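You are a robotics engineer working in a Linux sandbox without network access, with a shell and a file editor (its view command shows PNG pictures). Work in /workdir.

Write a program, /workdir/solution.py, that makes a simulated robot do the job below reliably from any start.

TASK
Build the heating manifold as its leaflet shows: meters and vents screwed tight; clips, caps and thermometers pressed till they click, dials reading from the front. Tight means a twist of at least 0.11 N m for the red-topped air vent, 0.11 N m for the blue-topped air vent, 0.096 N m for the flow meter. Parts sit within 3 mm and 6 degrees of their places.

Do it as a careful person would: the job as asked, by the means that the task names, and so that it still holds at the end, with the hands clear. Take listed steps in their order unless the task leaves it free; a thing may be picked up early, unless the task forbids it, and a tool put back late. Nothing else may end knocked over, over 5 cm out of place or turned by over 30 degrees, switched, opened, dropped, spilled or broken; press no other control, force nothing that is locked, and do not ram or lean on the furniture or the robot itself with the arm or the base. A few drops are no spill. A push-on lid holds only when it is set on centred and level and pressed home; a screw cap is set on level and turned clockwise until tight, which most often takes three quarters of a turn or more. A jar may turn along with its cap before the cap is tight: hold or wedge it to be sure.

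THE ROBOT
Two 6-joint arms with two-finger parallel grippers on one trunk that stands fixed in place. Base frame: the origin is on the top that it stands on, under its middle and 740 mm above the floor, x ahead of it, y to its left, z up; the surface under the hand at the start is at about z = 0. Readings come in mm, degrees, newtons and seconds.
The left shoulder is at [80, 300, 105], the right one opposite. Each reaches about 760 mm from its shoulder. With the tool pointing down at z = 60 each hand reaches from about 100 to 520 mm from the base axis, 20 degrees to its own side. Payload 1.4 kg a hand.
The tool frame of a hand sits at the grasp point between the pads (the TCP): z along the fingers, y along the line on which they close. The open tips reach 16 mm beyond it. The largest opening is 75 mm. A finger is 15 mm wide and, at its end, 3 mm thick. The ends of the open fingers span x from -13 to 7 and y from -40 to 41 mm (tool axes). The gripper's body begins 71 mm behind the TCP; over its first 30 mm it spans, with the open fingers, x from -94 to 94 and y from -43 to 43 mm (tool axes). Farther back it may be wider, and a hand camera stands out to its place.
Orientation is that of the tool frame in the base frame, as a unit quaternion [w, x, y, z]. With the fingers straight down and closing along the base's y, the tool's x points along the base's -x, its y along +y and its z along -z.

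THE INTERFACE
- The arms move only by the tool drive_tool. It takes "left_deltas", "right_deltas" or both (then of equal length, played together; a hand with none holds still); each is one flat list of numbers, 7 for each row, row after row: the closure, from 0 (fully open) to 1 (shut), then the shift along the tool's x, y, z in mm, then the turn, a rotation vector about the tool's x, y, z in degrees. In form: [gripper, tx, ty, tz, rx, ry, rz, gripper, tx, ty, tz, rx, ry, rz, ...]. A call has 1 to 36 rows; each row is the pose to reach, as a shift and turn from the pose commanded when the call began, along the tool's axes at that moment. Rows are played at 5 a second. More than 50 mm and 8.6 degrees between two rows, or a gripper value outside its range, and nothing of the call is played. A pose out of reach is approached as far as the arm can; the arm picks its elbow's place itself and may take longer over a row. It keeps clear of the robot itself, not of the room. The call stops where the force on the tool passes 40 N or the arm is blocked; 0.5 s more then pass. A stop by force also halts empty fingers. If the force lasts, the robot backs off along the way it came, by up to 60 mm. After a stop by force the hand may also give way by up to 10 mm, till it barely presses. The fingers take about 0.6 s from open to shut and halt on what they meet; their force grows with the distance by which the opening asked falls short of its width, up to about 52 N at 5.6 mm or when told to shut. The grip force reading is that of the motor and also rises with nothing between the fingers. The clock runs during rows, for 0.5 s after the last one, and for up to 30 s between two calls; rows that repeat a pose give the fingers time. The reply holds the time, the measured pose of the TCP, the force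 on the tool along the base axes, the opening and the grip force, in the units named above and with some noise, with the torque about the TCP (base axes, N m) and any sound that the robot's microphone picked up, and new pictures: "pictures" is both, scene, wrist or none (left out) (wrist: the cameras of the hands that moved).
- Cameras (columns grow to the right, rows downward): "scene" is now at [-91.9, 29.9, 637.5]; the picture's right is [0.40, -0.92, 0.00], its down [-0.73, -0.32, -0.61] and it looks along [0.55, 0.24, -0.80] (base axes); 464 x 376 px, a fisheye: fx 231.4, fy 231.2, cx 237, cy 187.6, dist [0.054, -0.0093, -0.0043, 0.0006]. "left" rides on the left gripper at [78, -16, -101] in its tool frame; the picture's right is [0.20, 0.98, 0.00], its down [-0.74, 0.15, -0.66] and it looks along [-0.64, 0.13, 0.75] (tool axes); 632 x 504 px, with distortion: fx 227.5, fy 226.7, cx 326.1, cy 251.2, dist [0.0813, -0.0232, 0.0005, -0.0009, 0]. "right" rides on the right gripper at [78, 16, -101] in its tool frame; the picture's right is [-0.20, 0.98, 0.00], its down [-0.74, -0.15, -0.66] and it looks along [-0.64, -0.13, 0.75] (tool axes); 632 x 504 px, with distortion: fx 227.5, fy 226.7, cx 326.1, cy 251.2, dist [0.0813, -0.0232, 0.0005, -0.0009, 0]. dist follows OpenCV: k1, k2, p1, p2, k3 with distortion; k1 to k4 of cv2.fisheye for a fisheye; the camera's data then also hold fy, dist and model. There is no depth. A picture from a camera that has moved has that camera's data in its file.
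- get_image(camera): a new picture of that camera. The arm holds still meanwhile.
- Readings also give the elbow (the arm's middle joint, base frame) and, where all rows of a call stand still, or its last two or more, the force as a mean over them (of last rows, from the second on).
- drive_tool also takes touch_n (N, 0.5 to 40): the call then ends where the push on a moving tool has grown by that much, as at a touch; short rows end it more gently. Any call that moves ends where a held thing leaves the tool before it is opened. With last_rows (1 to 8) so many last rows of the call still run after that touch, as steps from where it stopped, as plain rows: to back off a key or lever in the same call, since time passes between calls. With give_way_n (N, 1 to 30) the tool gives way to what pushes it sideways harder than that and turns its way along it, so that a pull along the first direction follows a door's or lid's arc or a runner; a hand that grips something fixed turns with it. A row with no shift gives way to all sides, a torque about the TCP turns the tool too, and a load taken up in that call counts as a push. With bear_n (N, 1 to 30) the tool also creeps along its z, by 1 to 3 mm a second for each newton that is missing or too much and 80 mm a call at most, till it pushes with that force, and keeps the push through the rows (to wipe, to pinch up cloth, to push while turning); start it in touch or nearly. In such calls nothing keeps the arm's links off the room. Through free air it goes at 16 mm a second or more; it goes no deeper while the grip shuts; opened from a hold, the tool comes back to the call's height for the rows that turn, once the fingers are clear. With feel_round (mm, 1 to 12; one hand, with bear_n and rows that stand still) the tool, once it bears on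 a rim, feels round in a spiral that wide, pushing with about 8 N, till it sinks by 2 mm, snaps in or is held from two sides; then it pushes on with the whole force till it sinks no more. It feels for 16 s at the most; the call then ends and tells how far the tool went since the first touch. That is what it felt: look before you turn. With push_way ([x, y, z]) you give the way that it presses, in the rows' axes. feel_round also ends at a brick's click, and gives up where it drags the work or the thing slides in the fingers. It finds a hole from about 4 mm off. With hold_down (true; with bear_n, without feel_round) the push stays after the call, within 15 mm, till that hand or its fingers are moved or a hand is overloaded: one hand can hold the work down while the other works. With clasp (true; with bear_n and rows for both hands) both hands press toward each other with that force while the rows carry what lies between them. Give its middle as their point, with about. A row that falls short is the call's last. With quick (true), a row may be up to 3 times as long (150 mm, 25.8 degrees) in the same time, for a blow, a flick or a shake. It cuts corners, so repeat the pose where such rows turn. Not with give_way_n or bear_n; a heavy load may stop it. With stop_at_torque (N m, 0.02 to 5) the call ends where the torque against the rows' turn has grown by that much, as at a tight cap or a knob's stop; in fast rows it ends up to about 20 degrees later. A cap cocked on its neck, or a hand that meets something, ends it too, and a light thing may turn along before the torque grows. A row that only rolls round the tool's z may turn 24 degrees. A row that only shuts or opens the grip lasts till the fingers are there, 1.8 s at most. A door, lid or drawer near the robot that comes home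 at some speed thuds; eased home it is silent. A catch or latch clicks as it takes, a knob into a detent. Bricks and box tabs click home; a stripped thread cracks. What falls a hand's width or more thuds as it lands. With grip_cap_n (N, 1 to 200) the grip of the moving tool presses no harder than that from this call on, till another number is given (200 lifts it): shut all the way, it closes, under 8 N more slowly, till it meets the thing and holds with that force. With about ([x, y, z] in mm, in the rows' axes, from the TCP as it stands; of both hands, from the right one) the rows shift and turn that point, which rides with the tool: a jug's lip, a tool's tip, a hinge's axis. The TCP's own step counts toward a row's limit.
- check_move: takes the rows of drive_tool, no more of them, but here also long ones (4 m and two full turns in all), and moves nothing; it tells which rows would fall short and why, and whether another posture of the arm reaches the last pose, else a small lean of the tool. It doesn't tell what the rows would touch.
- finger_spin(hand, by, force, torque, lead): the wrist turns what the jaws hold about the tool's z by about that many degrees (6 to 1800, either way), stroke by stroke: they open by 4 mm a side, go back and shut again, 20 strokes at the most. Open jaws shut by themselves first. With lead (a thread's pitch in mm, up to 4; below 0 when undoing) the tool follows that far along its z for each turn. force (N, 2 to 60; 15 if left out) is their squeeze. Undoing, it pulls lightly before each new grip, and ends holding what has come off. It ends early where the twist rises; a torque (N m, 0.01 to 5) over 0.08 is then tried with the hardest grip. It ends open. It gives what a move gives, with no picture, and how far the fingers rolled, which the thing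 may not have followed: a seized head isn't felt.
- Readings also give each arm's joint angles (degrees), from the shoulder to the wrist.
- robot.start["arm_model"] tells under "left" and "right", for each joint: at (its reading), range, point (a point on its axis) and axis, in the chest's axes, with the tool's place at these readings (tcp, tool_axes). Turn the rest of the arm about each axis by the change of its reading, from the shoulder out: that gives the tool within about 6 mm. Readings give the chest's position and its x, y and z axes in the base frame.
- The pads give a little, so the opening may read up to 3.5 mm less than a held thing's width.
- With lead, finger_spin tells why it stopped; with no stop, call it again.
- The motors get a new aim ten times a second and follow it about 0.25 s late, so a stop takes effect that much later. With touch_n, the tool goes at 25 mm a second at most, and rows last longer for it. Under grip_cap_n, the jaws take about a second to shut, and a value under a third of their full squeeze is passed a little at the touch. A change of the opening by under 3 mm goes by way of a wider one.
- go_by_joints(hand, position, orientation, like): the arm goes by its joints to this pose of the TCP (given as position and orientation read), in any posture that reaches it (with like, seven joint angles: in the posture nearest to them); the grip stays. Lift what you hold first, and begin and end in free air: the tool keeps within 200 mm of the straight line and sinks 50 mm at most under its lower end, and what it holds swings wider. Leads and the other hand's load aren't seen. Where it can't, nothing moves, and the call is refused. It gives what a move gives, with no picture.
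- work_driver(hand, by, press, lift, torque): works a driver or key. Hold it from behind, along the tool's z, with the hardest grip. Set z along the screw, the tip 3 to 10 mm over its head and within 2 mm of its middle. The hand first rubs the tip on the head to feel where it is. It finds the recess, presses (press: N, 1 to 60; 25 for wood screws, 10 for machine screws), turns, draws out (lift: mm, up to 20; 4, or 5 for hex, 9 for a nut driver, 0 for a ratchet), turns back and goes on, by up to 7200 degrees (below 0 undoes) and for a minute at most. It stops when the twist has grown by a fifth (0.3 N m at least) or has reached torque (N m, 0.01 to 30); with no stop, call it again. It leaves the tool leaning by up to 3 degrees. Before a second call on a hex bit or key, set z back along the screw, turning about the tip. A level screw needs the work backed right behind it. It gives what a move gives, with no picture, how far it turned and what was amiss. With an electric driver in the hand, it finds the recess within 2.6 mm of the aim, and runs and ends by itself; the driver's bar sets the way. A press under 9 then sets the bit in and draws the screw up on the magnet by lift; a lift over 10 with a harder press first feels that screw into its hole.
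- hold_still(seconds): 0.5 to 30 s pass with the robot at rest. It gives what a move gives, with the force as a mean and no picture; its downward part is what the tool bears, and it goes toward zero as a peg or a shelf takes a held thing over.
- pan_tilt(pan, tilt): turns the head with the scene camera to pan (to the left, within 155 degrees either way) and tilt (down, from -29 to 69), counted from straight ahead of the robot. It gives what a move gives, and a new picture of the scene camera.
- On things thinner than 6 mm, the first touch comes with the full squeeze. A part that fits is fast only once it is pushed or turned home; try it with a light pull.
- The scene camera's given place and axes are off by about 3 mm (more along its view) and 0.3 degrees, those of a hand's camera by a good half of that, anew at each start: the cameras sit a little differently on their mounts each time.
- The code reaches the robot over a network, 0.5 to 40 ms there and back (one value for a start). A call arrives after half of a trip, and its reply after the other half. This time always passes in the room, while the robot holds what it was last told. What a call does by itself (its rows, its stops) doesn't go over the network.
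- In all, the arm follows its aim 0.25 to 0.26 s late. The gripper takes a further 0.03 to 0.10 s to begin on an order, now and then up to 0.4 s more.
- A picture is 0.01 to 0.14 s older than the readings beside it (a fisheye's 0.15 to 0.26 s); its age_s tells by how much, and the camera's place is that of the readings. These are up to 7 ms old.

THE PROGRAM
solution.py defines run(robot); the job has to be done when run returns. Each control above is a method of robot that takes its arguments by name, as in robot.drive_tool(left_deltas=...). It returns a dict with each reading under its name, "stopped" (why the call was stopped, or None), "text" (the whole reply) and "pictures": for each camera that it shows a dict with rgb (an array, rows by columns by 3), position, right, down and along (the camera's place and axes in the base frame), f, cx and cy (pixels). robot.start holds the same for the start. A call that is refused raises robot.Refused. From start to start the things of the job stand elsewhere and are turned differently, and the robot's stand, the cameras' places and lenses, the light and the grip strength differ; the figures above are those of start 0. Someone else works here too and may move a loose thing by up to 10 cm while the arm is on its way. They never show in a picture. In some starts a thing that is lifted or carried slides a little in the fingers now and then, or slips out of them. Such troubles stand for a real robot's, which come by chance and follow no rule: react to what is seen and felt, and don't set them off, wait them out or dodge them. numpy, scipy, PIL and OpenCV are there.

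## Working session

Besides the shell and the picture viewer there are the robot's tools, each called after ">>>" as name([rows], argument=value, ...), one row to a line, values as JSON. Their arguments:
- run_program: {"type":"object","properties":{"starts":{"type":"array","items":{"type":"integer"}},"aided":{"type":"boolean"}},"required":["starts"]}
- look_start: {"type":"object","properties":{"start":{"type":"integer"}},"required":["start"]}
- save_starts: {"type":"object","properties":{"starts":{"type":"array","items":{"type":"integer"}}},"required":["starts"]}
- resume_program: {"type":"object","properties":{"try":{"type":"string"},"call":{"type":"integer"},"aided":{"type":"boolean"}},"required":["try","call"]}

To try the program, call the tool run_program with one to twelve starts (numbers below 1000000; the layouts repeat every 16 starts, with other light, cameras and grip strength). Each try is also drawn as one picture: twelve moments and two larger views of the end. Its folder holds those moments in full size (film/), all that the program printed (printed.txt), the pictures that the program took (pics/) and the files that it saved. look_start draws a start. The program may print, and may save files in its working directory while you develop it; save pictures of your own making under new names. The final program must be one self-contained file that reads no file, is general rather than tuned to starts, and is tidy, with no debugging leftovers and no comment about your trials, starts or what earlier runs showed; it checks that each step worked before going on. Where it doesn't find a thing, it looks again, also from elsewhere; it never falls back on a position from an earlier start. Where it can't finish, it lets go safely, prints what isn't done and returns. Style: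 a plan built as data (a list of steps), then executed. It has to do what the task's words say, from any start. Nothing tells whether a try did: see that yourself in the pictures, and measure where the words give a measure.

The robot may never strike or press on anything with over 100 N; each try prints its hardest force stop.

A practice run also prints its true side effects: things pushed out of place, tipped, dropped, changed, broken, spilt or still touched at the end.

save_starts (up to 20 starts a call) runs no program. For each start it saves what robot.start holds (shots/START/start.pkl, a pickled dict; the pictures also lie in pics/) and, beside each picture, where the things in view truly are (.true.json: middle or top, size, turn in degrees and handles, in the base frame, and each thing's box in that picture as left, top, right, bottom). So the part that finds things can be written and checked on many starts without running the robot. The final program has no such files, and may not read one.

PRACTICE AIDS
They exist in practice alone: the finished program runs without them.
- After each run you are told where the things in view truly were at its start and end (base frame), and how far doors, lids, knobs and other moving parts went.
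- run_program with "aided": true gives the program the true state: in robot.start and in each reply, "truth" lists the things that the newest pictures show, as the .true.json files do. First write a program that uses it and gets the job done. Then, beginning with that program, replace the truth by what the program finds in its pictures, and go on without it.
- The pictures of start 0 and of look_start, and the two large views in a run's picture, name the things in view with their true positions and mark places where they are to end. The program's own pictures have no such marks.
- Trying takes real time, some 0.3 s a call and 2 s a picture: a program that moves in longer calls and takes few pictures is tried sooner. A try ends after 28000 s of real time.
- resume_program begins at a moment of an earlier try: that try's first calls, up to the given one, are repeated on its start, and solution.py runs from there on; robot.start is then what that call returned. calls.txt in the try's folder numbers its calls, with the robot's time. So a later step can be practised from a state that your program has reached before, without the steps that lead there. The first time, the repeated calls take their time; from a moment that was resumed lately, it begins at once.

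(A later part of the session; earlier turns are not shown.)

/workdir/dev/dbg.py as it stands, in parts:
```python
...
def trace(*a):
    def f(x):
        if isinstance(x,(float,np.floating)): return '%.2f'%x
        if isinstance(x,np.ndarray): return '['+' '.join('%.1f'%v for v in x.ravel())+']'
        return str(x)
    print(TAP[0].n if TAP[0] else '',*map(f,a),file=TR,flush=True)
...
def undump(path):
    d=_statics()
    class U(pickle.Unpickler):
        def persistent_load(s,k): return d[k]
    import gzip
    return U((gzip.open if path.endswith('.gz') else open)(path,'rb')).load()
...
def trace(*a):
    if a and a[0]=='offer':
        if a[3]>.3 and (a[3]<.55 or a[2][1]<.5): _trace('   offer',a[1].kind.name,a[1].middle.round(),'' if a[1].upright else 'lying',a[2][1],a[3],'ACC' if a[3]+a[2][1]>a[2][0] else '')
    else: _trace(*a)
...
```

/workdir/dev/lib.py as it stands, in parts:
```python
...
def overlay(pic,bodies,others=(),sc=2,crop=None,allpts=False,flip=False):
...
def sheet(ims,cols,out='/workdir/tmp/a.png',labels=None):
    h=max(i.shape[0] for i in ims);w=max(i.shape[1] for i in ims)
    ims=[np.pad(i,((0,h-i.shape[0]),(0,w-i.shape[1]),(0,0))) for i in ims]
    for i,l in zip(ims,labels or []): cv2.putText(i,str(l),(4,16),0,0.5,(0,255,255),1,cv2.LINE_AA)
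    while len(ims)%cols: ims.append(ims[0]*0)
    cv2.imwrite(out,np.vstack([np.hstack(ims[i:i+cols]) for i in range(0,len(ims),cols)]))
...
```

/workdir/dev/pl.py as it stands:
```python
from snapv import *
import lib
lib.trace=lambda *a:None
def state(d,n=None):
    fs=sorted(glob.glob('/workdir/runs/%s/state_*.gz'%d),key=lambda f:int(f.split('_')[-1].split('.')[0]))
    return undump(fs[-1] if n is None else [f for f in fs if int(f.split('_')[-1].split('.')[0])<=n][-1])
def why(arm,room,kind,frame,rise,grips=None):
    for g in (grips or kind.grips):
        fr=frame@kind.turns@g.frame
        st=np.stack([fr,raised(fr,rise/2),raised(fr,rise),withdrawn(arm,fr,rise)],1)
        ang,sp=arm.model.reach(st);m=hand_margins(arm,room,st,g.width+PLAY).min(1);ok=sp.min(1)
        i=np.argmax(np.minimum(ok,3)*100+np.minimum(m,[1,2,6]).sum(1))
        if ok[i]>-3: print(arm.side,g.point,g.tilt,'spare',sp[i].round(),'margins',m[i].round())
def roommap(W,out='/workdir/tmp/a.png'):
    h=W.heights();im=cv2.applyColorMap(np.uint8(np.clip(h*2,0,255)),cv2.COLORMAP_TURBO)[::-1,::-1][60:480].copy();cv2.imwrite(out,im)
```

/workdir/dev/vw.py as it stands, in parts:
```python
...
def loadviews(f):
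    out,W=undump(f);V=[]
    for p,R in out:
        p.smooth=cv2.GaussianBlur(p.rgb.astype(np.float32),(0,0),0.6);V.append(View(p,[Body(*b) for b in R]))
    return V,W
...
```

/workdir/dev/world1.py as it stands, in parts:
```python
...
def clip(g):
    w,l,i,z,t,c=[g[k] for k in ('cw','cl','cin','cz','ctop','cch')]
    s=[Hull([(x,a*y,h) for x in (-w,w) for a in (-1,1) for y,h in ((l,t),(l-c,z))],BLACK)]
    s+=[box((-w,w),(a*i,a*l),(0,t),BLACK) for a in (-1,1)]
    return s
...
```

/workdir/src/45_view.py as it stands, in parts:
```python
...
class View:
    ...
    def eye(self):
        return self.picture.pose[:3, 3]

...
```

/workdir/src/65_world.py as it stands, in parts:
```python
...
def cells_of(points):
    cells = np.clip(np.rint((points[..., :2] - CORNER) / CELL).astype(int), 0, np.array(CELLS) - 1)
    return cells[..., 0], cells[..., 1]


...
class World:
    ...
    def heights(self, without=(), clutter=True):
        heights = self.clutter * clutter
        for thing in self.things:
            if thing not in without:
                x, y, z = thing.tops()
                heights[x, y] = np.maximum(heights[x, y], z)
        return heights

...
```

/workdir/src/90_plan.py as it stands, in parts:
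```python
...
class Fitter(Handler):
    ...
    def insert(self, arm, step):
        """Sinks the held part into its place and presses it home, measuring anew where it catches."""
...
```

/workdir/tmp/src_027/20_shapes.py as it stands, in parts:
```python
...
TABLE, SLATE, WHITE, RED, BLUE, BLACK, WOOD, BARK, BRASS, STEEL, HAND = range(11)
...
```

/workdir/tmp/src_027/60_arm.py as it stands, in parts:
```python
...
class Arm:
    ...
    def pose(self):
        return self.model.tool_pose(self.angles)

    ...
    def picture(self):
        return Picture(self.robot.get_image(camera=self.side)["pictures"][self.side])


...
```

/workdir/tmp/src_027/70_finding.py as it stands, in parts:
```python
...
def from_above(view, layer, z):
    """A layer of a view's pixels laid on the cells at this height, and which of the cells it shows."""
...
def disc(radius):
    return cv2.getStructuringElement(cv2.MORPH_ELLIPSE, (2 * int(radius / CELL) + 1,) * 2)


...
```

>>> run_program(starts=[200,203,206,209], aided=true)

```text
start 200: the program ran to its end; ended at 1597 s after 715 calls; force stops 9, the hardest at 51 N; side effects: none; picture: runs/028_start200/film.png
truly, at the start (base frame, mm): red-ended manifold bar middle [336.0, 604.0, 42.0], turned 2.0 degrees; blue-ended manifold bar middle [338.0, 524.0, 42.0], turned 2.0 degrees; valve insert middle [457.0, 138.0, 15.0], turned -93.0 degrees; valve insert middle [363.0, -231.0, 15.0], turned -3.0 degrees; bar clip middle [247.0, 5.0, 42.0], turned 143.0 degrees; bar clip middle [265.0, -49.0, 42.0], turned -90.0 degrees; bar clip middle [261.0, -99.0, 42.0], turned -99.0 degrees; bar clip middle [265.0, -173.0, 42.0], turned -90.0 degrees; flow meter middle [400.0, 13.0, 38.0], turned -90.0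 degrees; flow meter middle [400.0, -49.0, 38.0], turned -90.0 degrees; flow meter middle [400.0, -111.0, 38.0], turned -90.0 degrees; valve cap middle [467.0, 13.0, 32.0], turned -90.0 degrees; valve cap middle [467.0, -49.0, 32.0], turned -90.0 degrees; valve cap middle [467.0, -111.0, 32.0], turned -90.0 degrees; red-topped air vent middle [603.0, -127.0, 30.0], turned 135.0 degrees; blue-topped air vent middle [145.0, -164.0, 30.0], turned -23.0 degrees
truly, at the end (base frame, mm): red-ended manifold bar middle [383.0, 232.0, 49.0], turned -90.0 degrees; blue-ended manifold bar middle [287.0, 231.0, 49.0], turned -90.0 degrees; bar clip middle [287.0, 315.0, 45.0], turned 90.0 degrees; bar clip middle [383.0, 145.0, 45.0], turned -90.0 degrees; bar clip middle [383.0, 315.0, 45.0], turned 90.0 degrees; bar clip middle [287.0, 145.0, 45.0], turned -90.0 degrees; flow meter middle [383.0, 230.0, 98.0], turned -90.0 degrees; flow meter middle [383.0, 280.0, 98.0], turned 14.0 degrees; flow meter middle [383.0, 180.0, 98.0], turned -60.0 degrees; valve cap middle [287.0, 230.0, 84.0], turned -74.0 degrees; valve cap middle [287.0, 280.0, 84.0], turned 0.0 degrees; valve cap middle [287.0, 180.0, 84.0], turned -103.0 degrees; red-topped air vent middle [383.0, 109.0, 99.0], turned -52.0 degrees; blue-topped air vent middle [287.0, 109.0, 99.0], turned 170.0 degrees; dial thermometer middle [383.0, 351.0, 83.0], turned -90.0 degrees; dial thermometer middle [287.0, 351.0, 83.0], turned -90.0 degrees
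clip on the plate, pressed till it clicks: the clip slipped out of the fingers
clip on the plate, pressed till it clicks: the clip slipped out of the fingers
flow meter on the red bar, screwed tight: the flow meter slipped out of the fingers
flow meter on the red bar, screwed tight: the flow meter slipped out of the fingers
valve insert on the blue bar, set in: the valve insert slipped out of the fingers
valve insert on the blue bar, set in: the valve insert slipped out of the fingers
valve insert on the blue bar, set in: the fingers do not get round the valve insert
valve insert on the blue bar, set in: the valve insert is not where it was seen
valve insert on the blue bar, set in: the fingers do not get round the valve insert
valve insert on the blue bar, set in: the valve insert has shifted
valve insert on the blue bar, set in: the fingers do not get round the valve insert
valve insert on the blue bar, set in: no valve insert is within reach
valve insert on the blue bar, set in: no valve insert is within reach
valve insert on the blue bar, set in: no valve insert is within reach
valve insert on the blue bar, set in: no valve insert is within reach
valve insert on the blue bar, set in: no valve insert is within reach
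valve insert on the blue bar, set in: the valve insert is not where it was seen
valve cap on the blue bar, pressed till it clicks: the valve cap slipped out of the fingers
valve cap on the blue bar, pressed till it clicks: the valve cap slipped out of the fingers
red vent on the red bar, screwed tight: dropped
blue vent on the blue bar, screwed tight: the blue vent slipped out of the fingers
blue vent on the blue bar, screwed tight: the blue vent is not where it was seen
red thermometer on the red bar, pressed till it clicks: the red thermometer slipped out of the fingers
blue thermometer on the blue bar, pressed till it clicks: the blue thermometer slipped out of the fingers
The manifold is built.

start 203: the program ran to its end; ended at 2214 s after 927 calls; force stops 0; side effects: none; picture: runs/028_start203/film.png
truly, at the start (base frame, mm): red-ended manifold bar middle [296.0, 701.0, 37.0], turned 143.0 degrees; blue-ended manifold bar middle [301.0, 530.0, 42.0], turned 5.0 degrees; valve insert middle [196.0, -258.0, 15.0], turned 173.0 degrees; valve insert middle [426.0, 301.0, 15.0], turned 43.0 degrees; valve insert middle [51.0, -162.0, 15.0], turned -47.0 degrees; bar clip middle [215.0, 13.0, 42.0], turned -90.0 degrees; bar clip middle [215.0, -49.0, 42.0], turned -90.0 degrees; bar clip middle [215.0, -111.0, 42.0], turned -90.0 degrees; bar clip middle [197.0, -166.0, 42.0], turned -55.0 degrees; flow meter middle [350.0, 13.0, 38.0], turned -90.0 degrees; flow meter middle [350.0, -49.0, 38.0], turned -90.0 degrees; flow meter middle [350.0, -111.0, 38.0], turned -90.0 degrees; valve cap middle [417.0, 13.0, 32.0], turned -90.0 degrees; valve cap middle [417.0, -49.0, 32.0], turned -90.0 degrees; valve cap middle [417.0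, -111.0, 32.0], turned -90.0 degrees; red-topped air vent middle [587.0, -122.0, 30.0], turned -89.0 degrees
truly, at the end (base frame, mm): red-ended manifold bar middle [333.0, 231.0, 49.0], turned -90.0 degrees; blue-ended manifold bar middle [237.0, 231.0, 49.0], turned -90.0 degrees; valve insert middle [278.0, -9.0, 27.0], turned -117.0 degrees; bar clip middle [216.0, 61.0, 19.0], turned 90.0 degrees; bar clip middle [333.0, 315.0, 45.0], turned -90.0 degrees; bar clip middle [333.0, 145.0, 45.0], turned -90.0 degrees; bar clip middle [237.0, 315.0, 45.0], turned -90.0 degrees; flow meter middle [333.0, 230.0, 98.0], turned -75.0 degrees; flow meter middle [446.0, 174.0, 11.0], turned -113.0 degrees; flow meter middle [333.0, 280.0, 98.0], turned -30.0 degrees; valve cap middle [108.0, -120.0, 15.0], turned -60.0 degrees; valve cap middle [237.0, 280.0, 84.0], turned -148.0 degrees; valve cap middle [237.0, 230.0, 84.0], turned -60.0 degrees; red-topped air vent middle [587.0, -122.0, 30.0], turned -89.0 degrees; blue-topped air vent middle [499.0, -35.0, 30.0], turned -143.0 degrees; dial thermometer middle [359.0, 457.0, 22.0], turned -85.0 degrees
 to be found
clip on the plate, pressed till it clicks: no clip is to be found
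clip on the plate, pressed till it clicks: the clip is not where it was seen
flow meter on the red bar, screwed tight: the flow meter slipped out of the fingers
flow meter on the red bar, screwed tight: dropped
flow meter on the red bar, screwed tight: no flow meter is within reach
flow meter on the red bar, screwed tight: no flow meter is within reach
flow meter on the red bar, screwed tight: no flow meter is within reach
flow meter on the red bar, screwed tight: no flow meter is within reach
flow meter on the red bar, screwed tight: no flow meter is to be found
flow meter on the red bar, screwed tight: no flow meter is to be found
flow meter on the red bar, screwed tight: the flow meter is not where it was seen
valve insert on the blue bar, set in: dropped
valve insert on the blue bar, set in: no valve insert is within reach
valve insert on the blue bar, set in: no valve insert is within reach
valve insert on the blue bar, set in: no valve insert is within reach
valve insert on the blue bar, set in: no valve insert is within reach
valve insert on the blue bar, set in: no valve insert is within reach
valve insert on the blue bar, set in: no valve insert is within reach
valve insert on the blue bar, set in: no valve insert is within reach
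valve cap on the blue bar, pressed till it clicks: the valve cap slipped out of the fingers
valve cap on the blue bar, pressed till it clicks: the valve cap slipped out of the fingers
valve cap on the blue bar, pressed till it clicks: the fingers did not close on the valve cap
valve cap on the blue bar, pressed till it clicks: the valve cap slipped out of the fingers
valve cap on the blue bar, pressed till it clicks: the part does not go in
valve cap on the blue bar, pressed till it clicks: the part does not go in
valve cap on the blue bar, pressed till it clicks: the part does not go in
valve cap on the blue bar, pressed till it clicks: the valve cap has shifted
valve cap on the blue bar, pressed till it clicks: the part does not go in
valve cap on the blue bar, pressed till it clicks: the arm was stopped on its way
Stopping: the arm was stopped on its way
Not done: valve cap on the blue bar, pressed till it clicks
Not done: red vent on the red bar, screwed tight
Not done: blue vent on the blue bar, screwed tight
Not done: red thermometer on the red bar, pressed till it clicks
Not done: blue thermometer on the blue bar, pressed till it clicks

start 206: the program ran to its end; ended at 2289 s after 958 calls; force stops 0; side effects: none; picture: runs/028_start206/film.png
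truly, at the start (base frame, mm): red-ended manifold bar middle [336.0, 511.0, 42.0], turned 2.0 degrees; blue-ended manifold bar middle [339.0, 431.0, 42.0], turned 2.0 degrees; valve insert middle [161.0, -243.0, 15.0], turned 172.0 degrees; valve insert middle [335.0, -149.0, 20.0], turned -90.0 degrees; valve insert middle [372.0, -321.0, 15.0], turned 176.0 degrees; bar clip middle [265.0, -87.0, 42.0], turned -90.0 degrees; bar clip middle [265.0, -149.0, 42.0], turned -90.0 degrees; bar clip middle [265.0, -211.0, 42.0], turned -90.0 degrees; bar clip middle [265.0, -273.0, 42.0], turned -90.0 degrees; flow meter middle [400.0, -87.0, 38.0], turned -90.0 degrees; flow meter middle [400.0, -149.0, 38.0], turned -90.0 degrees; flow meter middle [400.0, -211.0, 38.0], turned -90.0 degrees; valve cap middle [467.0, -87.0, 32.0], turned -90.0 degrees; valve cap middle [467.0, -149.0, 32.0], turned -90.0 degrees; valve cap middle [485.0, -214.0, 32.0], turned -1.0 degrees; red-topped air vent middle [260.0, -350.0, 30.0], turned -81.0 degrees
truly, at the end (base frame, mm): red-ended manifold bar middle [383.0, 132.0, 49.0], turned -90.0 degrees; blue-ended manifold bar middle [287.0, 131.0, 49.0], turned -90.0 degrees; bar clip middle [293.0, -100.0, 26.0], turned 90.0 degrees; bar clip middle [383.0, 215.0, 45.0], turned 90.0 degrees; bar clip middle [383.0, 45.0, 45.0], turned -90.0 degrees; bar clip middle [287.0, 215.0, 45.0], turned -90.0 degrees; flow meter middle [383.0, 130.0, 98.0], turned -62.0 degrees; flow meter middle [383.0, 80.0, 98.0], turned 171.0 degrees; flow meter middle [383.0, 180.0, 98.0], turned -30.0 degrees; valve cap middle [287.0, 130.0, 84.0], turned -133.0 degrees; valve cap middle [287.0, 180.0, 84.0], turned -15.0 degrees; valve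 cap middle [287.0, 80.0, 84.0], turned 44.0 degrees; red-topped air vent middle [383.0, 9.0, 99.0], turned 3.0 degrees; blue-topped air vent middle [287.0, 9.0, 99.0], turned 6.0 degrees; dial thermometer middle [383.0, 251.0, 83.0], turned -91.0 degrees; dial thermometer middle [287.0, 251.0, 83.0], turned -89.0 degrees
ingers
clip on the plate, pressed till it clicks: the clip slipped out of the fingers
clip on the plate, pressed till it clicks: the clip slipped out of the fingers
clip on the plate, pressed till it clicks: no clip is within reach
clip on the plate, pressed till it clicks: no clip is within reach
clip on the plate, pressed till it clicks: no clip is within reach
clip on the plate, pressed till it clicks: no clip is within reach
clip on the plate, pressed till it clicks: no clip is to be found
clip on the plate, pressed till it clicks: no clip is within reach
clip on the plate, pressed till it clicks: no clip is to be found
flow meter on the red bar, screwed tight: dropped
flow meter on the red bar, screwed tight: dropped
flow meter on the red bar, screwed tight: no flow meter is within reach
flow meter on the red bar, screwed tight: the part does not go in
valve insert on the blue bar, set in: the valve insert slipped out of the fingers
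valve insert on the blue bar, set in: the valve insert slipped out of the fingers
valve insert on the blue bar, set in: the valve insert is not where it was seen
valve insert on the blue bar, set in: the valve insert is not where it was seen
valve insert on the blue bar, set in: the valve insert is not to be made out in the hand
valve insert on the blue bar, set in: no valve insert is within reach
valve insert on the blue bar, set in: the valve insert has shifted
valve insert on the blue bar, set in: no valve insert is within reach
valve insert on the blue bar, set in: no valve insert is to be found
valve insert on the blue bar, set in: no valve insert is within reach
valve insert on the blue bar, set in: the valve insert slipped out of the fingers
valve insert on the blue bar, set in: the valve insert has shifted
valve cap on the blue bar, pressed till it clicks: the valve cap slipped out of the fingers
red vent on the red bar, screwed tight: dropped
red vent on the red bar, screwed tight: the red vent is not where it was seen
blue vent on the blue bar, screwed tight: the blue vent slipped out of the fingers
red thermometer on the red bar, pressed till it clicks: the red thermometer slipped out of the fingers
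red thermometer on the red bar, pressed till it clicks: the red thermometer is not where it was seen
red thermometer on the red bar, pressed till it clicks: the red thermometer has shifted
blue thermometer on the blue bar, pressed till it clicks: the blue thermometer slipped out of the fingers
The manifold is built.

start 209: the program ran to its end; ended at 639 s after 319 calls; force stops 0; side effects: mf meter is still touched; picture: runs/028_start209/film.png
truly, at the start (base frame, mm): red-ended manifold bar middle [290.0, 531.0, 37.0], turned -1.0 degrees; blue-ended manifold bar middle [364.0, 330.0, 42.0], turned 0.0 degrees; valve insert middle [151.0, -222.0, 15.0], turned -120.0 degrees; valve insert middle [198.0, -41.0, 15.0], turned -177.0 degrees; bar clip middle [265.0, -187.0, 42.0], turned -90.0 degrees; bar clip middle [273.0, -236.0, 42.0], turned -81.0 degrees; bar clip middle [265.0, -311.0, 42.0], turned -90.0 degrees; bar clip middle [265.0, -373.0, 42.0], turned -90.0 degrees; flow meter middle [400.0, -187.0, 38.0], turned -90.0 degrees; flow meter middle [400.0, -249.0, 38.0], turned -90.0 degrees; flow meter middle [400.0, -311.0, 38.0], turned -90.0 degrees; valve cap middle [467.0, -187.0, 32.0], turned -90.0 degrees; valve cap middle [467.0, -249.0, 32.0], turned -90.0 degrees; valve cap middle [486.0, -317.0, 32.0], turned 86.0 degrees; red-topped air vent middle [279.0, -465.0, 14.0], turned 10.0 degrees; blue-topped air vent middle [552.0, -247.0, 30.0], turned 91.0 degrees
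truly, at the end (base frame, mm): red-ended manifold bar middle [383.0, 31.0, 49.0], turned -90.0 degrees; blue-ended manifold bar middle [287.0, 32.0, 49.0], turned -90.0 degrees; valve insert middle [151.0, -222.0, 15.0], turned -120.0 degrees; valve insert middle [198.0, -41.0, 15.0], turned -177.0 degrees; bar clip middle [383.0, 115.0, 45.0], turned -90.0 degrees; bar clip middle [287.0, 115.0, 45.0], turned -91.0 degrees; bar clip middle [287.0, -55.0, 45.0], turned 90.0 degrees; bar clip middle [383.0, -55.0, 45.0], turned 90.0 degrees; flow meter middle [383.0, 29.0, 98.0], turned -59.0 degrees; flow meter middle [383.0, 79.0, 98.0], turned -30.0 degrees; flow meter middle [127.0, -49.0, 135.0], turned 32.0 degrees; valve cap middle [467.0, -187.0, 32.0], turned -90.0 degrees; valve cap middle [181.0, 17.0, 15.0], turned 28.0 degrees; valve cap middle [486.0, -317.0, 32.0], turned 86.0 degrees; red-topped air vent middle [279.0, -465.0, 14.0], turned 10.0 degrees; blue-topped air vent middle [552.0, -247.0, 30.0], turned 91.0 degrees
clip on the plate, pressed till it clicks: the clip slipped out of the fingers
flow meter on the red bar, screwed tight: dropped
flow meter on the red bar, screwed tight: dropped
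flow meter on the red bar, screwed tight: the flow meter is not where it was seen
flow meter on the red bar, screwed tight: the flow meter is not where it was seen
flow meter on the red bar, screwed tight: the part does not go in
flow meter on the red bar, screwed tight: the arm was stopped on its way
flow meter on the red bar, screwed tight: the arm was stopped on its way
flow meter on the red bar, screwed tight: the arm was stopped on its way
Stopping: the arm was stopped on its way
right arm: the arm was stopped on its way
Not done: flow meter on the red bar, screwed tight
Not done: valve insert on the blue bar, set in
Not done: valve insert on the blue bar, set in
Not done: valve insert on the blue bar, set in
Not done: valve cap on the blue bar, pressed till it clicks
Not done: valve cap on the blue bar, pressed till it clicks
Not done: valve cap on the blue bar, pressed till it clicks
Not done: red vent on the red bar, screwed tight
Not done: blue vent on the blue bar, screwed tight
Not done: red thermometer on the red bar, pressed till it clicks
Not done: blue thermometer on the blue bar, pressed till it clicks
```

```bash
cd /workdir; cat > dev/dr.py <<'E'
import sys,glob,re
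for f in sorted(glob.glob('/workdir/runs/%s/trace.txt'%sys.argv[1])):
    print(f.split('/')[-2]);cur=None
    for l in list(open(f))+['0 #### end']:
        w=l.split()
        if len(w)<2: continue
        if w[1]=='####':
            if cur and cur['d']: print('  ',cur['n'],cur['d'],'| picks',cur['p'],'hunts',cur['h'],cur['t'],'FAILED' if cur['f'] else '')
            cur=dict(n=w[0],d='',p=0,h=0,t=[],f=0)
        elif not cur: continue
        elif w[1]=='DROPPED': cur['d']=re.sub(r'array\(|\)|\s+|\.(?=[,\] ])','',l.split('DROPPED')[1].split('), (array')[0]) 
        elif w[1]=='==': cur['p']+=1
        elif w[1]=='hunt': cur['h']+=1
        elif w[1]=='FAILED': cur['f']=1
        elif w[1]=='TROUBLE' and 'dropped' not in l and cur['d']: cur['t'].append(' '.join(w[-2:]))
E
python dev/dr.py '028*' | cut -c1-230
```

```text
028_start200
   68 clip[269.0-41.0119.0][([269,-41,42],0 | picks 2 hunts 0 [] 
   142 clip[266.0-178.0117.0][([266,-180,42],0 | picks 2 hunts 0 [] 
   176 flowmeter[394.021.0103.0][([397,20,46],0 | picks 2 hunts 0 [] 
   224 flowmeter[393.0-97.0103.0][([396,-100,46],0 | picks 2 hunts 12 [] 
   279 valveinsert[195.0113.096.0][([178,108,10],79 | picks 2 hunts 0 [] 
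   307 valveinsert[356.0-210.088.0][([358,-225,10],79 | picks 6 hunts 2 ['valve insert', 'was seen', 'valve insert', 'has shifted'] 
   500 valvecap[457.0-36.0104.0][([460,-37,32],0 | picks 2 hunts 0 [] 
   534 valvecap[457.0-118.0111.0][([459,-115,32],0 | picks 2 hunts 0 [] 
   564 redvent[481.016.0137.0][([485,-58,31],90 | picks 2 hunts 1 [] 
   602 bluevent[145.0-151.0110.0][([122,-93,14],90 | picks 4 hunts 1 ['was seen'] 
   656 redthermometer[378.0449.0105.0][([382,449,34],0 | picks 2 hunts 0 [] 
   686 bluethermometer[279.0447.0106.0][([283,447,34],0 | picks 2 hunts 0 [] 
028_start203
   83 clip[214.018.0122.0][([215,60,19],116 | picks 2 hunts 1 [] 
   328 flowmeter[341.019.0105.0][([344,17,46],0 | picks 2 hunts 0 [] 
   356 flowmeter[358.0120.0176.0][([445,173,11],90 | picks 2 hunts 0 [] 
   524 valveinsert[304.062.0201.0][([277,-10,27],79 | picks 2 hunts 1 [] 
   599 valvecap[401.019.0107.0][([403,18,32],0 | picks 2 hunts 0 [] 
   630 valvecap[403.022.0109.0][([430,1,33],90 | picks 3 hunts 0 ['valve cap'] 
   670 valvecap[420.05.0100.0][([425,4,33],90 | picks 6 hunts 0 ['go in', 'go in', 'go in', 'has shifted', 'go in', 'its way'] FAILED
028_start206
   65 clip[266.0-82.0119.0][([292,-99,26],90 | picks 2 hunts 0 [] 
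   99 clip[261.0-218.0117.0][([260,-218,42],0 | picks 2 hunts 0 [] 
   132 clip[260.0-252.0112.0][([260,-255,42],0 | picks 2 hunts 1 [] 
   312 flowmeter[397.04.0133.0][([388,-68,46],0 | picks 2 hunts 1 [] 
   350 flowmeter[410.054.0173.0][([382,131,98],0 | picks 2 hunts 0 [] 
   469 valveinsert[367.0-309.092.0][([347,-325,10],79 | picks 2 hunts 0 [] 
   506 valveinsert[328.0-146.094.0][([399,-85,24],96 | picks 5 hunts 13 ['was seen', 'was seen', 'the hand'] 
   597 valveinsert[396.0-113.099.0][([430,-35,10],79 | picks 3 hunts 39 ['has shifted'] FAILED
   719 valvecap[472.0-219.0110.0][([473,-216,32],0 | picks 2 hunts 0 [] 
   796 redvent[370.0-180.0178.0][([348,-237,47],0 | picks 3 hunts 1 ['was seen'] 
   834 bluevent[563.0-185.0116.0][([564,-185,30],0 | picks 2 hunts 0 [] 
   865 redthermometer[381.0355.0109.0][([399,355,27],39] | picks 5 hunts 3 ['was seen', 'has shifted'] 
   929 bluethermometer[282.0355.0109.0][([382,252,83],1] | picks 2 hunts 0 [] 
028_start209
   80 clip[266.0-363.0120.0][([266,-364,42],0 | picks 2 hunts 0 [] 
   158 flowmeter[418.0-192.0134.0][([401,-183,38],0 | picks 2 hunts 0 [] 
   201 flowmeter[401.0-254.0104.0][([449,-223,28],90 | picks 6 hunts 7 ['was seen', 'was seen', 'go in', 'its way', 'its way', 'its way'] FAILED
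```

```bash
cd /workdir; f() { awk -v a=$2 -v b=$3 '$1>=a && $1<=b' runs/028_start$1/trace.txt | grep -v "sink 0\|press\|checkpoint\|offer" | cut -c1-170; }; f 200 307 480 | grep -v "hunt" | head -90
```

```text
307 confirm 0.73 [0.0 -0.3 0.4 0.0 -0.1 0.0] T[1 0 0 yaw -34 tilt 0]
307 #### 10 valve insert on the blue bar, set in t=611
307 == valve insert [364.8 -229.3 14.2] left 37.50 8.82 True
309 spot 0.71 [1.9 -0.8 0.0 0.0 0.0 0.0]
310 came [0.5 0.2 0.8 -0.2 -0.0 0.0]
311 spot 0.46 [-0.1 -0.5 0.0 0.0 0.0 0.0]
312 shut 18.90 [-0.6 0.2 1.1 0.0 0.1 0.0]
315 TROUBLE the valve insert slipped out of the fingers
318 DROPPED valve insert [356.0 -210.0 88.0] [(array([ 358., -225.,   10.]), 79), (array([178., 108.,  10.]), 79)]
318 == valve insert [357.6 -225.6 10.0] right 52.50 10.19 True
321 spot 0.53 [-0.8 0.3 0.0 -0.0 -0.0 0.4]
322 came [-5.2 -4.8 -36.5 -5.0 1.5 2.0]
323 came [-4.2 -5.2 -32.7 -5.1 0.7 2.0]
324   # stopped in row 8 (right hand): the force on the tool passed its limit at 42 N (the readings are from after the 
324 came [-1.2 -10.2 -43.6 -7.7 -0.2 2.8]
325 spot 0.51 [0.2 -0.2 0.0 0.0 0.0 0.1]
326 came [-3.4 -5.6 -36.6 -5.2 0.9 2.2]
327 came [-2.1 -6.1 -32.4 -5.2 -0.2 2.2]
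328   # stopped in row 7 (right hand): the force on the tool passed its limit at 44 N (the readings are from after the 
328 came [1.9 -12.1 -45.4 -8.4 -1.6 3.1]
328 TROUBLE the fingers do not get round the valve insert
330 == valve insert [357.7 -226.6 14.2] right 45.00 10.51 True
332 spot 0.18 [-1.1 -2.0 0.0 0.0 0.0 0.0]
332 recognise 0.27 [-3.6 -5.8 24.0 -75.8 126.2 24.6] [7.6 7.3 7.1 7.0]
332 TROUBLE the valve insert is not where it was seen
340 == valve insert [357.7 -225.4 10.0] right 60.00 13.43 True
342 spot 0.56 [0.0 -0.0 0.0 0.0 0.0 -2.2]
343 came [-7.0 -4.2 -35.5 -4.5 1.9 1.4]
344 came [-4.8 -4.9 -30.6 -4.2 1.5 1.3]
345   # stopped in row 6 (right hand): the force on the tool passed its limit at 43 N (the readings are from after the 
345 came [-2.6 -10.1 -39.8 -6.4 0.8 2.2]
346 spot 0.53 [0.0 -0.4 0.0 -0.0 -0.0 -0.1]
347 came [-4.0 -7.8 -35.8 -4.9 1.9 0.8]
348 came [-1.6 -8.0 -31.5 -5.2 1.1 0.7]
349   # stopped in row 7 (right hand): the force on the tool passed its limit at 45 N (the readings are from after the 
349 came [1.6 -13.8 -41.9 -7.9 0.0 1.6]
349 TROUBLE the fingers do not get round the valve insert
351 == valve insert [356.9 -223.9 14.2] left 37.50 14.06 True
354 spot 0.41 [-1.1 4.2 0.0 0.0 0.0 0.0]
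354 recognise 0.59 [2.4 7.9 7.7 63.2 62.2 -74.0] [10.9 9.5 9.3 9.1]
354 TROUBLE the valve insert has shifted
355 == valve insert [177.8 106.6 10.0] left 67.50 16.36 True
357 spot 0.55 [-0.2 0.6 0.0 -0.0 0.0 0.0]
358 came [0.5 0.1 0.4 0.2 -0.1 0.2]
359 spot 0.42 [-0.6 0.1 0.0 -0.0 -0.0 2.5]
360 shut 18.70 [0.1 -1.3 1.5 -0.2 -0.2 2.5]
364 gauge [5.5] [0.9 0.1 -0.2 -0.0 -3.7 0.1]
365 came [-0.6 -0.3 0.6 -0.2 0.2 -0.4]
372 confirm 0.63 [0.1 -0.1 0.7 0.1 -0.2 0.0] T[2 0 0 yaw -2 tilt 0]
372 #### 11 valve insert on the blue bar, set in t=757
372 == valve insert [357.9 -225.8 10.0] right 45.00 9.02 True
375 spot 0.56 [-1.5 0.3 0.0 0.0 -0.0 2.7]
376 came [-4.0 6.7 -41.4 -0.8 1.4 1.8]
377   # stopped in row 6 (right hand): the force on the tool passed its limit at 46 N (the readings are from after the 
377 came [-1.5 5.9 -47.1 -1.6 0.1 2.3]
378   # stopped in row 6 (right hand): the force on the tool passed its limit at 51 N (the readings are from after the 
378 came [0.6 4.5 -48.2 -2.3 -1.1 2.7]
379 spot 0.32 [1.1 -0.3 0.0 0.0 -0.0 1.3]
380 came [-2.9 6.1 -40.9 -1.7 -0.5 3.4]
381   # stopped in row 6 (right hand): the force on the tool passed its limit at 46 N (the readings are from after the 
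381 came [2.3 3.9 -49.9 -3.2 -3.1 4.5]
382   # stopped in row 6 (right hand): the force on the tool passed its limit at 48 N (the readings are from after the 
382 came [2.5 3.1 -50.7 -3.8 -3.8 5.1]
382 TROUBLE the fingers do not get round the valve insert
407 TROUBLE no valve insert is within reach
425 TROUBLE no valve insert is within reach
433 TROUBLE no valve insert is within reach
441 TROUBLE no valve insert is within reach
453 TROUBLE no valve insert is within reach
478 == valve insert [545.5 4.7 14.2] right 37.50 9.54 True
480 spot 0.21 [4.6 -1.6 0.0 0.0 0.0 0.0]
480 recognise 0.26 [-7.5 -3.8 7.7 -20.4 79.2 23.9] [7.3 7.1 6.8 6.8]
480 TROUBLE the valve insert is not where it was seen
480 FAILED valve insert on the blue bar, set in it did not work in several attempts
```

```bash
cd /workdir; ls runs/028_start200/pics | sed -n '/^3[12][0-9]/p' | tr '\n' ' '; python - <<'E'
import cv2,glob,numpy as np
fs=[sorted(glob.glob('runs/028_start200/pics/%s_*.png'%n))[0] for n in ('318','321','325','379')]
ims=[cv2.resize(cv2.imread(f),(632,504)) for f in fs];print(fs)
cv2.imwrite('tmp/a.png',np.vstack([np.hstack(ims[:2]),np.hstack(ims[2:])]))
E
```

```text
313_left.json 313_left.png 316_left.json 316_left.png 318_left.json 318_left.png 324_left.json 324_left.png 325_scene.json 325_scene.png 327_left.json 327_left.png Traceback (most recent call last):
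  File "<stdin>", line 2, in <module>
IndexError: list index out of range
```

```bash
cd /workdir; cat dev/snapv.py; cat > dev/fullv.py <<'E'
from snapv import *
fs=[f for a in sys.argv[1:] for f in sorted(glob.glob('/workdir/runs/'+a))]
ims=[]
for f in fs:
    p,b,o=undump(f);ims.append(p.rgb[::-1,::-1,::-1].copy())
sheet(ims,2,labels=[os.path.basename(f)[:-4] for f in fs])
E
python dev/fullv.py '028_start200/snaps/032[15]_*' '028_start200/snaps/037[59]_*'
```

```text
from lib import *
os.chdir('/workdir/tmp');exec(open('/workdir/dev/dbg.py').read());os.chdir('/workdir')
def loadsnap(f):
    p,B,O=undump(f);p.smooth=cv2.GaussianBlur(p.rgb.astype(np.float32),(0,0),0.6)
    return p,[Body(*b) for b in B],[Body(*b) for b in O]
def tile(f,size=330,raw=False):
    p,B,O=loadsnap(f);px=np.clip(p.project(B[0].edges(p.pose[:3,3])[0]),0,p.size);c=(px.min(0)+px.max(0))/2;h=max(np.ptp(px,axis=0).max()/2+18,45)
    sc=size/2/h
    im=overlay(p,[] if raw else B,O,sc,(c[0]-h,c[1]-h,c[0]+h,c[1]+h),flip=True)
    return cv2.resize(im,(size,size))
if __name__=='__main__':
    fs=[f for a in sys.argv[1:] for f in sorted(glob.glob(a))]
    sheet([tile(f) for f in fs],4,labels=[os.path.basename(f)[:-4] for f in fs])
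```

View /workdir/tmp/a.png

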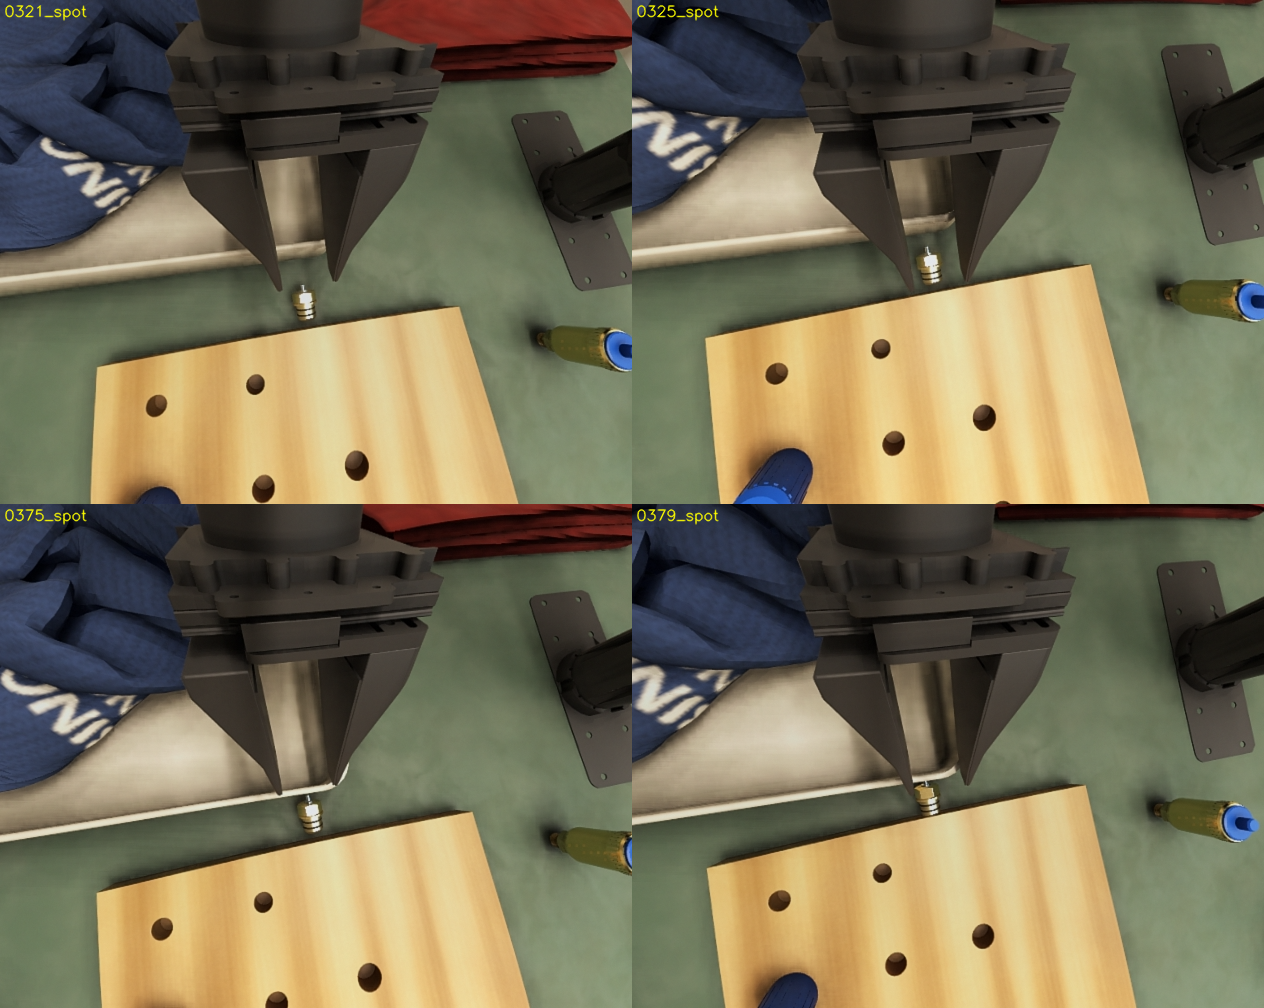

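```bash
cd /workdir; cat > tmp/q.py <<'E'
import sys;sys.path.insert(0,'/workdir/dev')
from pl import *
ims=[]
for n in (70,307,372):
    H=state('028_start200',n);W=H.world
    h=W.heights();im=cv2.applyColorMap(np.uint8(np.clip(h*2,0,255)),cv2.COLORMAP_TURBO)
    im[W.bare]=(im[W.bare]*.6).astype(np.uint8)
    x,y=cells_of(np.array([358,-225.]));cv2.circle(im,(int(y),int(x)),3,(255,255,255),1)
    ims.append(cv2.resize(im[150:480,100:560][::-1,::-1],None,fx=1.4,fy=1.4))
    print(h[x,y-60:y+5:3].round())
ims.append(cv2.resize(cv2.imread(sorted(glob.glob('/workdir/runs/028_start200/pics/*scene.png'))[1]),ims[0].shape[1::-1]))
sheet(ims,2)
E
python tmp/q.py
```

```text
[93. 93. 93. 93. 93. 93. 93. 93. 95. 87. 78. 70. 61. 53.  0.  0.  0.  0.  0. 22. 22.  0.]
[ 0.  0.  0.  0.  0.  0.  0.  0.  0.  0.  0.  0.  0.  0.  0.  0.  0.  0.  0. 22. 22.  0.]
[ 0.  0.  0.  0.  0.  0.  0.  0.  0.  0.  0.  0.  0.  0.  0.  0.  0.  0. 13. 20. 19. 16.]
```

View /workdir/tmp/a.png

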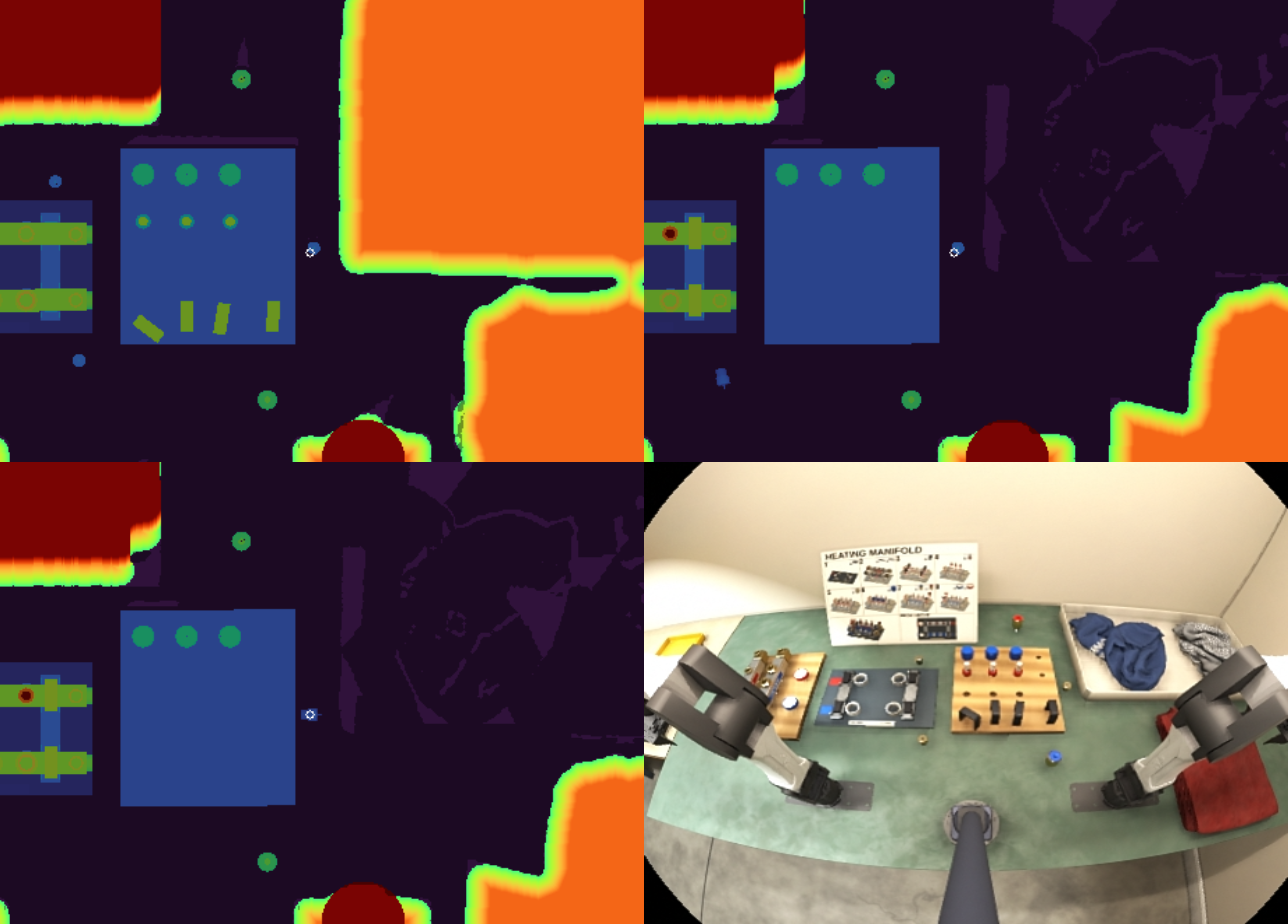

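```bash
cd /workdir; export OMP_NUM_THREADS=1 OPENBLAS_NUM_THREADS=1; cat dev/vw.py; ls runs/028_start200/views; cat > tmp/q.py <<'E'
import sys;sys.path.insert(0,'/workdir/dev')
from vw import *
from pl import state
d=sys.argv[1];fs=sorted(glob.glob('/workdir/runs/%s/views/*.pkl'%d));_,W0=loadviews(fs[0]);bare=W0.bare.copy();ims=[]
for f in fs[1:int(sys.argv[2])]:
    V,W=loadviews(f);free=cv2.dilate(np.uint8(W.heights(clutter=False)>0),disc(15))==0
    for v in V:
        table=cv2.medianBlur(np.uint8(v.likes[TABLE]>v.likes[1:].max(0)),5);t,s=from_above(v,table,0);t=t>.5;s=s>.5
        k=s&bare&free&W0.bare;new=(t&~bare).sum()
        if new>600: print(f[-8:],v.picture.fisheye,v.eye.round(),'known',k.sum(),'agree %.2f'%(t[k].mean() if k.any() else 0),'new',new,'clutterhit',(t&(W0.clutter>0)).sum())
        if new>3000 and len(ims)<8: ims+=[v.picture.rgb[::-1,::-1,::-1].copy(),np.dstack([table[::-1,::-1]*255]*3)]
        bare|=t
if ims: sheet([cv2.resize(i,(316,252)) for i in ims],4)
E
python tmp/q.py 028_start200 7
```

```text
from snapv import *
def loadviews(f):
    out,W=undump(f);V=[]
    for p,R in out:
        p.smooth=cv2.GaussianBlur(p.rgb.astype(np.float32),(0,0),0.6);V.append(View(p,[Body(*b) for b in R]))
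    return V,W
if __name__=='__main__':
    out,W=undump(sys.argv[1]);idx=[int(a) for a in sys.argv[2:]];ims=[]
    for i in idx:
        p,R=out[i];p.smooth=cv2.GaussianBlur(p.rgb.astype(np.float32),(0,0),0.6)
        ims.append(overlay(p,W.parts,W.things[:3]+[Body(*b) for b in R],1,flip=not p.fisheye))
    sheet(ims,2,labels=idx)
0033.pkl
0078.pkl
0153.pkl
0187.pkl
0262.pkl
0289.pkl
0317.pkl
0330.pkl
0340.pkl
0351.pkl
0407.pkl
0425.pkl
0433.pkl
0441.pkl
0453.pkl
0478.pkl
0510.pkl
0545.pkl
0580.pkl
0616.pkl
0636.pkl
0667.pkl
0696.pkl
0078.pkl False [240.  89. 248.] known 36777 agree 0.90 new 1557 clutterhit 1313
0262.pkl False [305.  16. 230.] known 23881 agree 0.62 new 19285 clutterhit 19947
0262.pkl False [ 481. -376.  293.] known 1628 agree 0.00 new 13458 clutterhit 15479
0262.pkl False [ 378. -607.  298.] known 3967 agree 0.04 new 28568 clutterhit 28873
0262.pkl False [ 492. -387.  250.] known 4563 agree 0.05 new 20832 clutterhit 37452
0262.pkl False [  63. -465.  244.] known 15324 agree 0.81 new 1129 clutterhit 1292
```

View /workdir/tmp/a.png

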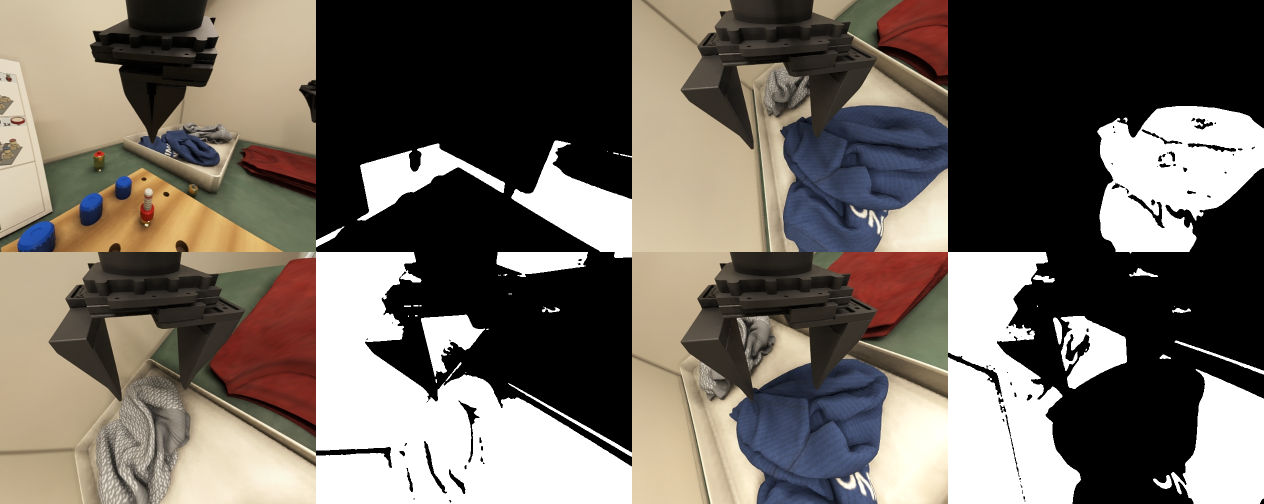

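```bash
cd /workdir; export OMP_NUM_THREADS=1 OPENBLAS_NUM_THREADS=1; awk '$1>=224 && $1<=264' runs/028_start200/trace.txt | grep -v "sink 0\|press\|checkpoint\|offer" | cut -c1-250; cat > tmp/q.py <<'E'
import sys;sys.path.insert(0,'/workdir/dev')
from vw import *
V,W=loadviews('/workdir/runs/028_start200/views/0262.pkl');v=V[0];p=v.picture
print(p.pose.round(2));print(p.given.round(2))
table=cv2.medianBlur(np.uint8(v.likes[TABLE]>v.likes[1:].max(0)),5);t,s=from_above(v,table,0)
m=np.dstack([t*255,s*120,(W.heights(clutter=False)>0)*200]).astype(np.uint8)[60:480,50:600][::-1,::-1]
sheet([overlay(p,W.things,[],1,flip=True),m.copy()],2)
E
python tmp/q.py
```

```text
224 confirm 0.79 [-0.9 0.3 -0.5 0.2 -0.3 -0.0] T[-1 -0 0 yaw 104 tilt 0]
224 #### 8 flow meter on the red bar, screwed tight t=441
224 == flow meter [402.5 -109.5 37.5] left 22.50 6.50 True
226 spot 0.72 [0.8 0.3 0.0 0.0 0.0 0.0]
227 came [-0.1 -0.5 -2.5 0.1 0.3 -0.0]
228 spot 0.54 [-0.4 -1.0 0.0 0.0 0.0 0.0]
229 shut 20.00 [-0.4 -0.8 -1.5 0.1 0.4 0.0]
232 TROUBLE the flow meter slipped out of the fingers
236 hunt ['flow meter'] right [375.6 -90.5 144.2] 4
238 hunt ['flow meter'] right [321.4 -210.9 141.3] 3
240 hunt ['flow meter'] right [524.5 -442.7 196.9] 3
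242 hunt ['flow meter'] right [379.3 -687.9 200.6] 3
244 hunt ['flow meter'] right [484.1 -452.8 143.6] 1
246 hunt ['flow meter'] right [597.2 -276.3 146.8] 4
248 hunt ['flow meter'] right [88.7 -540.0 147.0] 4
250 hunt ['flow meter'] right [593.1 -146.3 145.0] 1
252 hunt ['flow meter'] left [550.3 421.6 195.0] 1
255 hunt ['flow meter'] left [232.2 165.4 192.1] 1
257 hunt ['flow meter'] left [457.1 693.6 181.8] 1
260 hunt ['flow meter'] left [329.6 -59.8 163.2] 1
263 DROPPED flow meter [393.0 -97.0 103.0] [(array([ 396., -100.,   46.]), 0), (array([386., 232.,  98.]), 0)]
263 == flow meter [396.3 -100.5 45.5] left 30.00 6.45 True
[[  0.77   0.15   0.62 305.02]
 [  0.63  -0.06  -0.77  16.2 ]
 [ -0.07   0.99  -0.14 230.24]
 [  0.     0.     0.     1.  ]]
[[  0.74   0.21   0.63 310.1 ]
 [  0.66  -0.07  -0.75  17.  ]
 [ -0.11   0.98  -0.19 231.9 ]
 [  0.     0.     0.     1.  ]]
```

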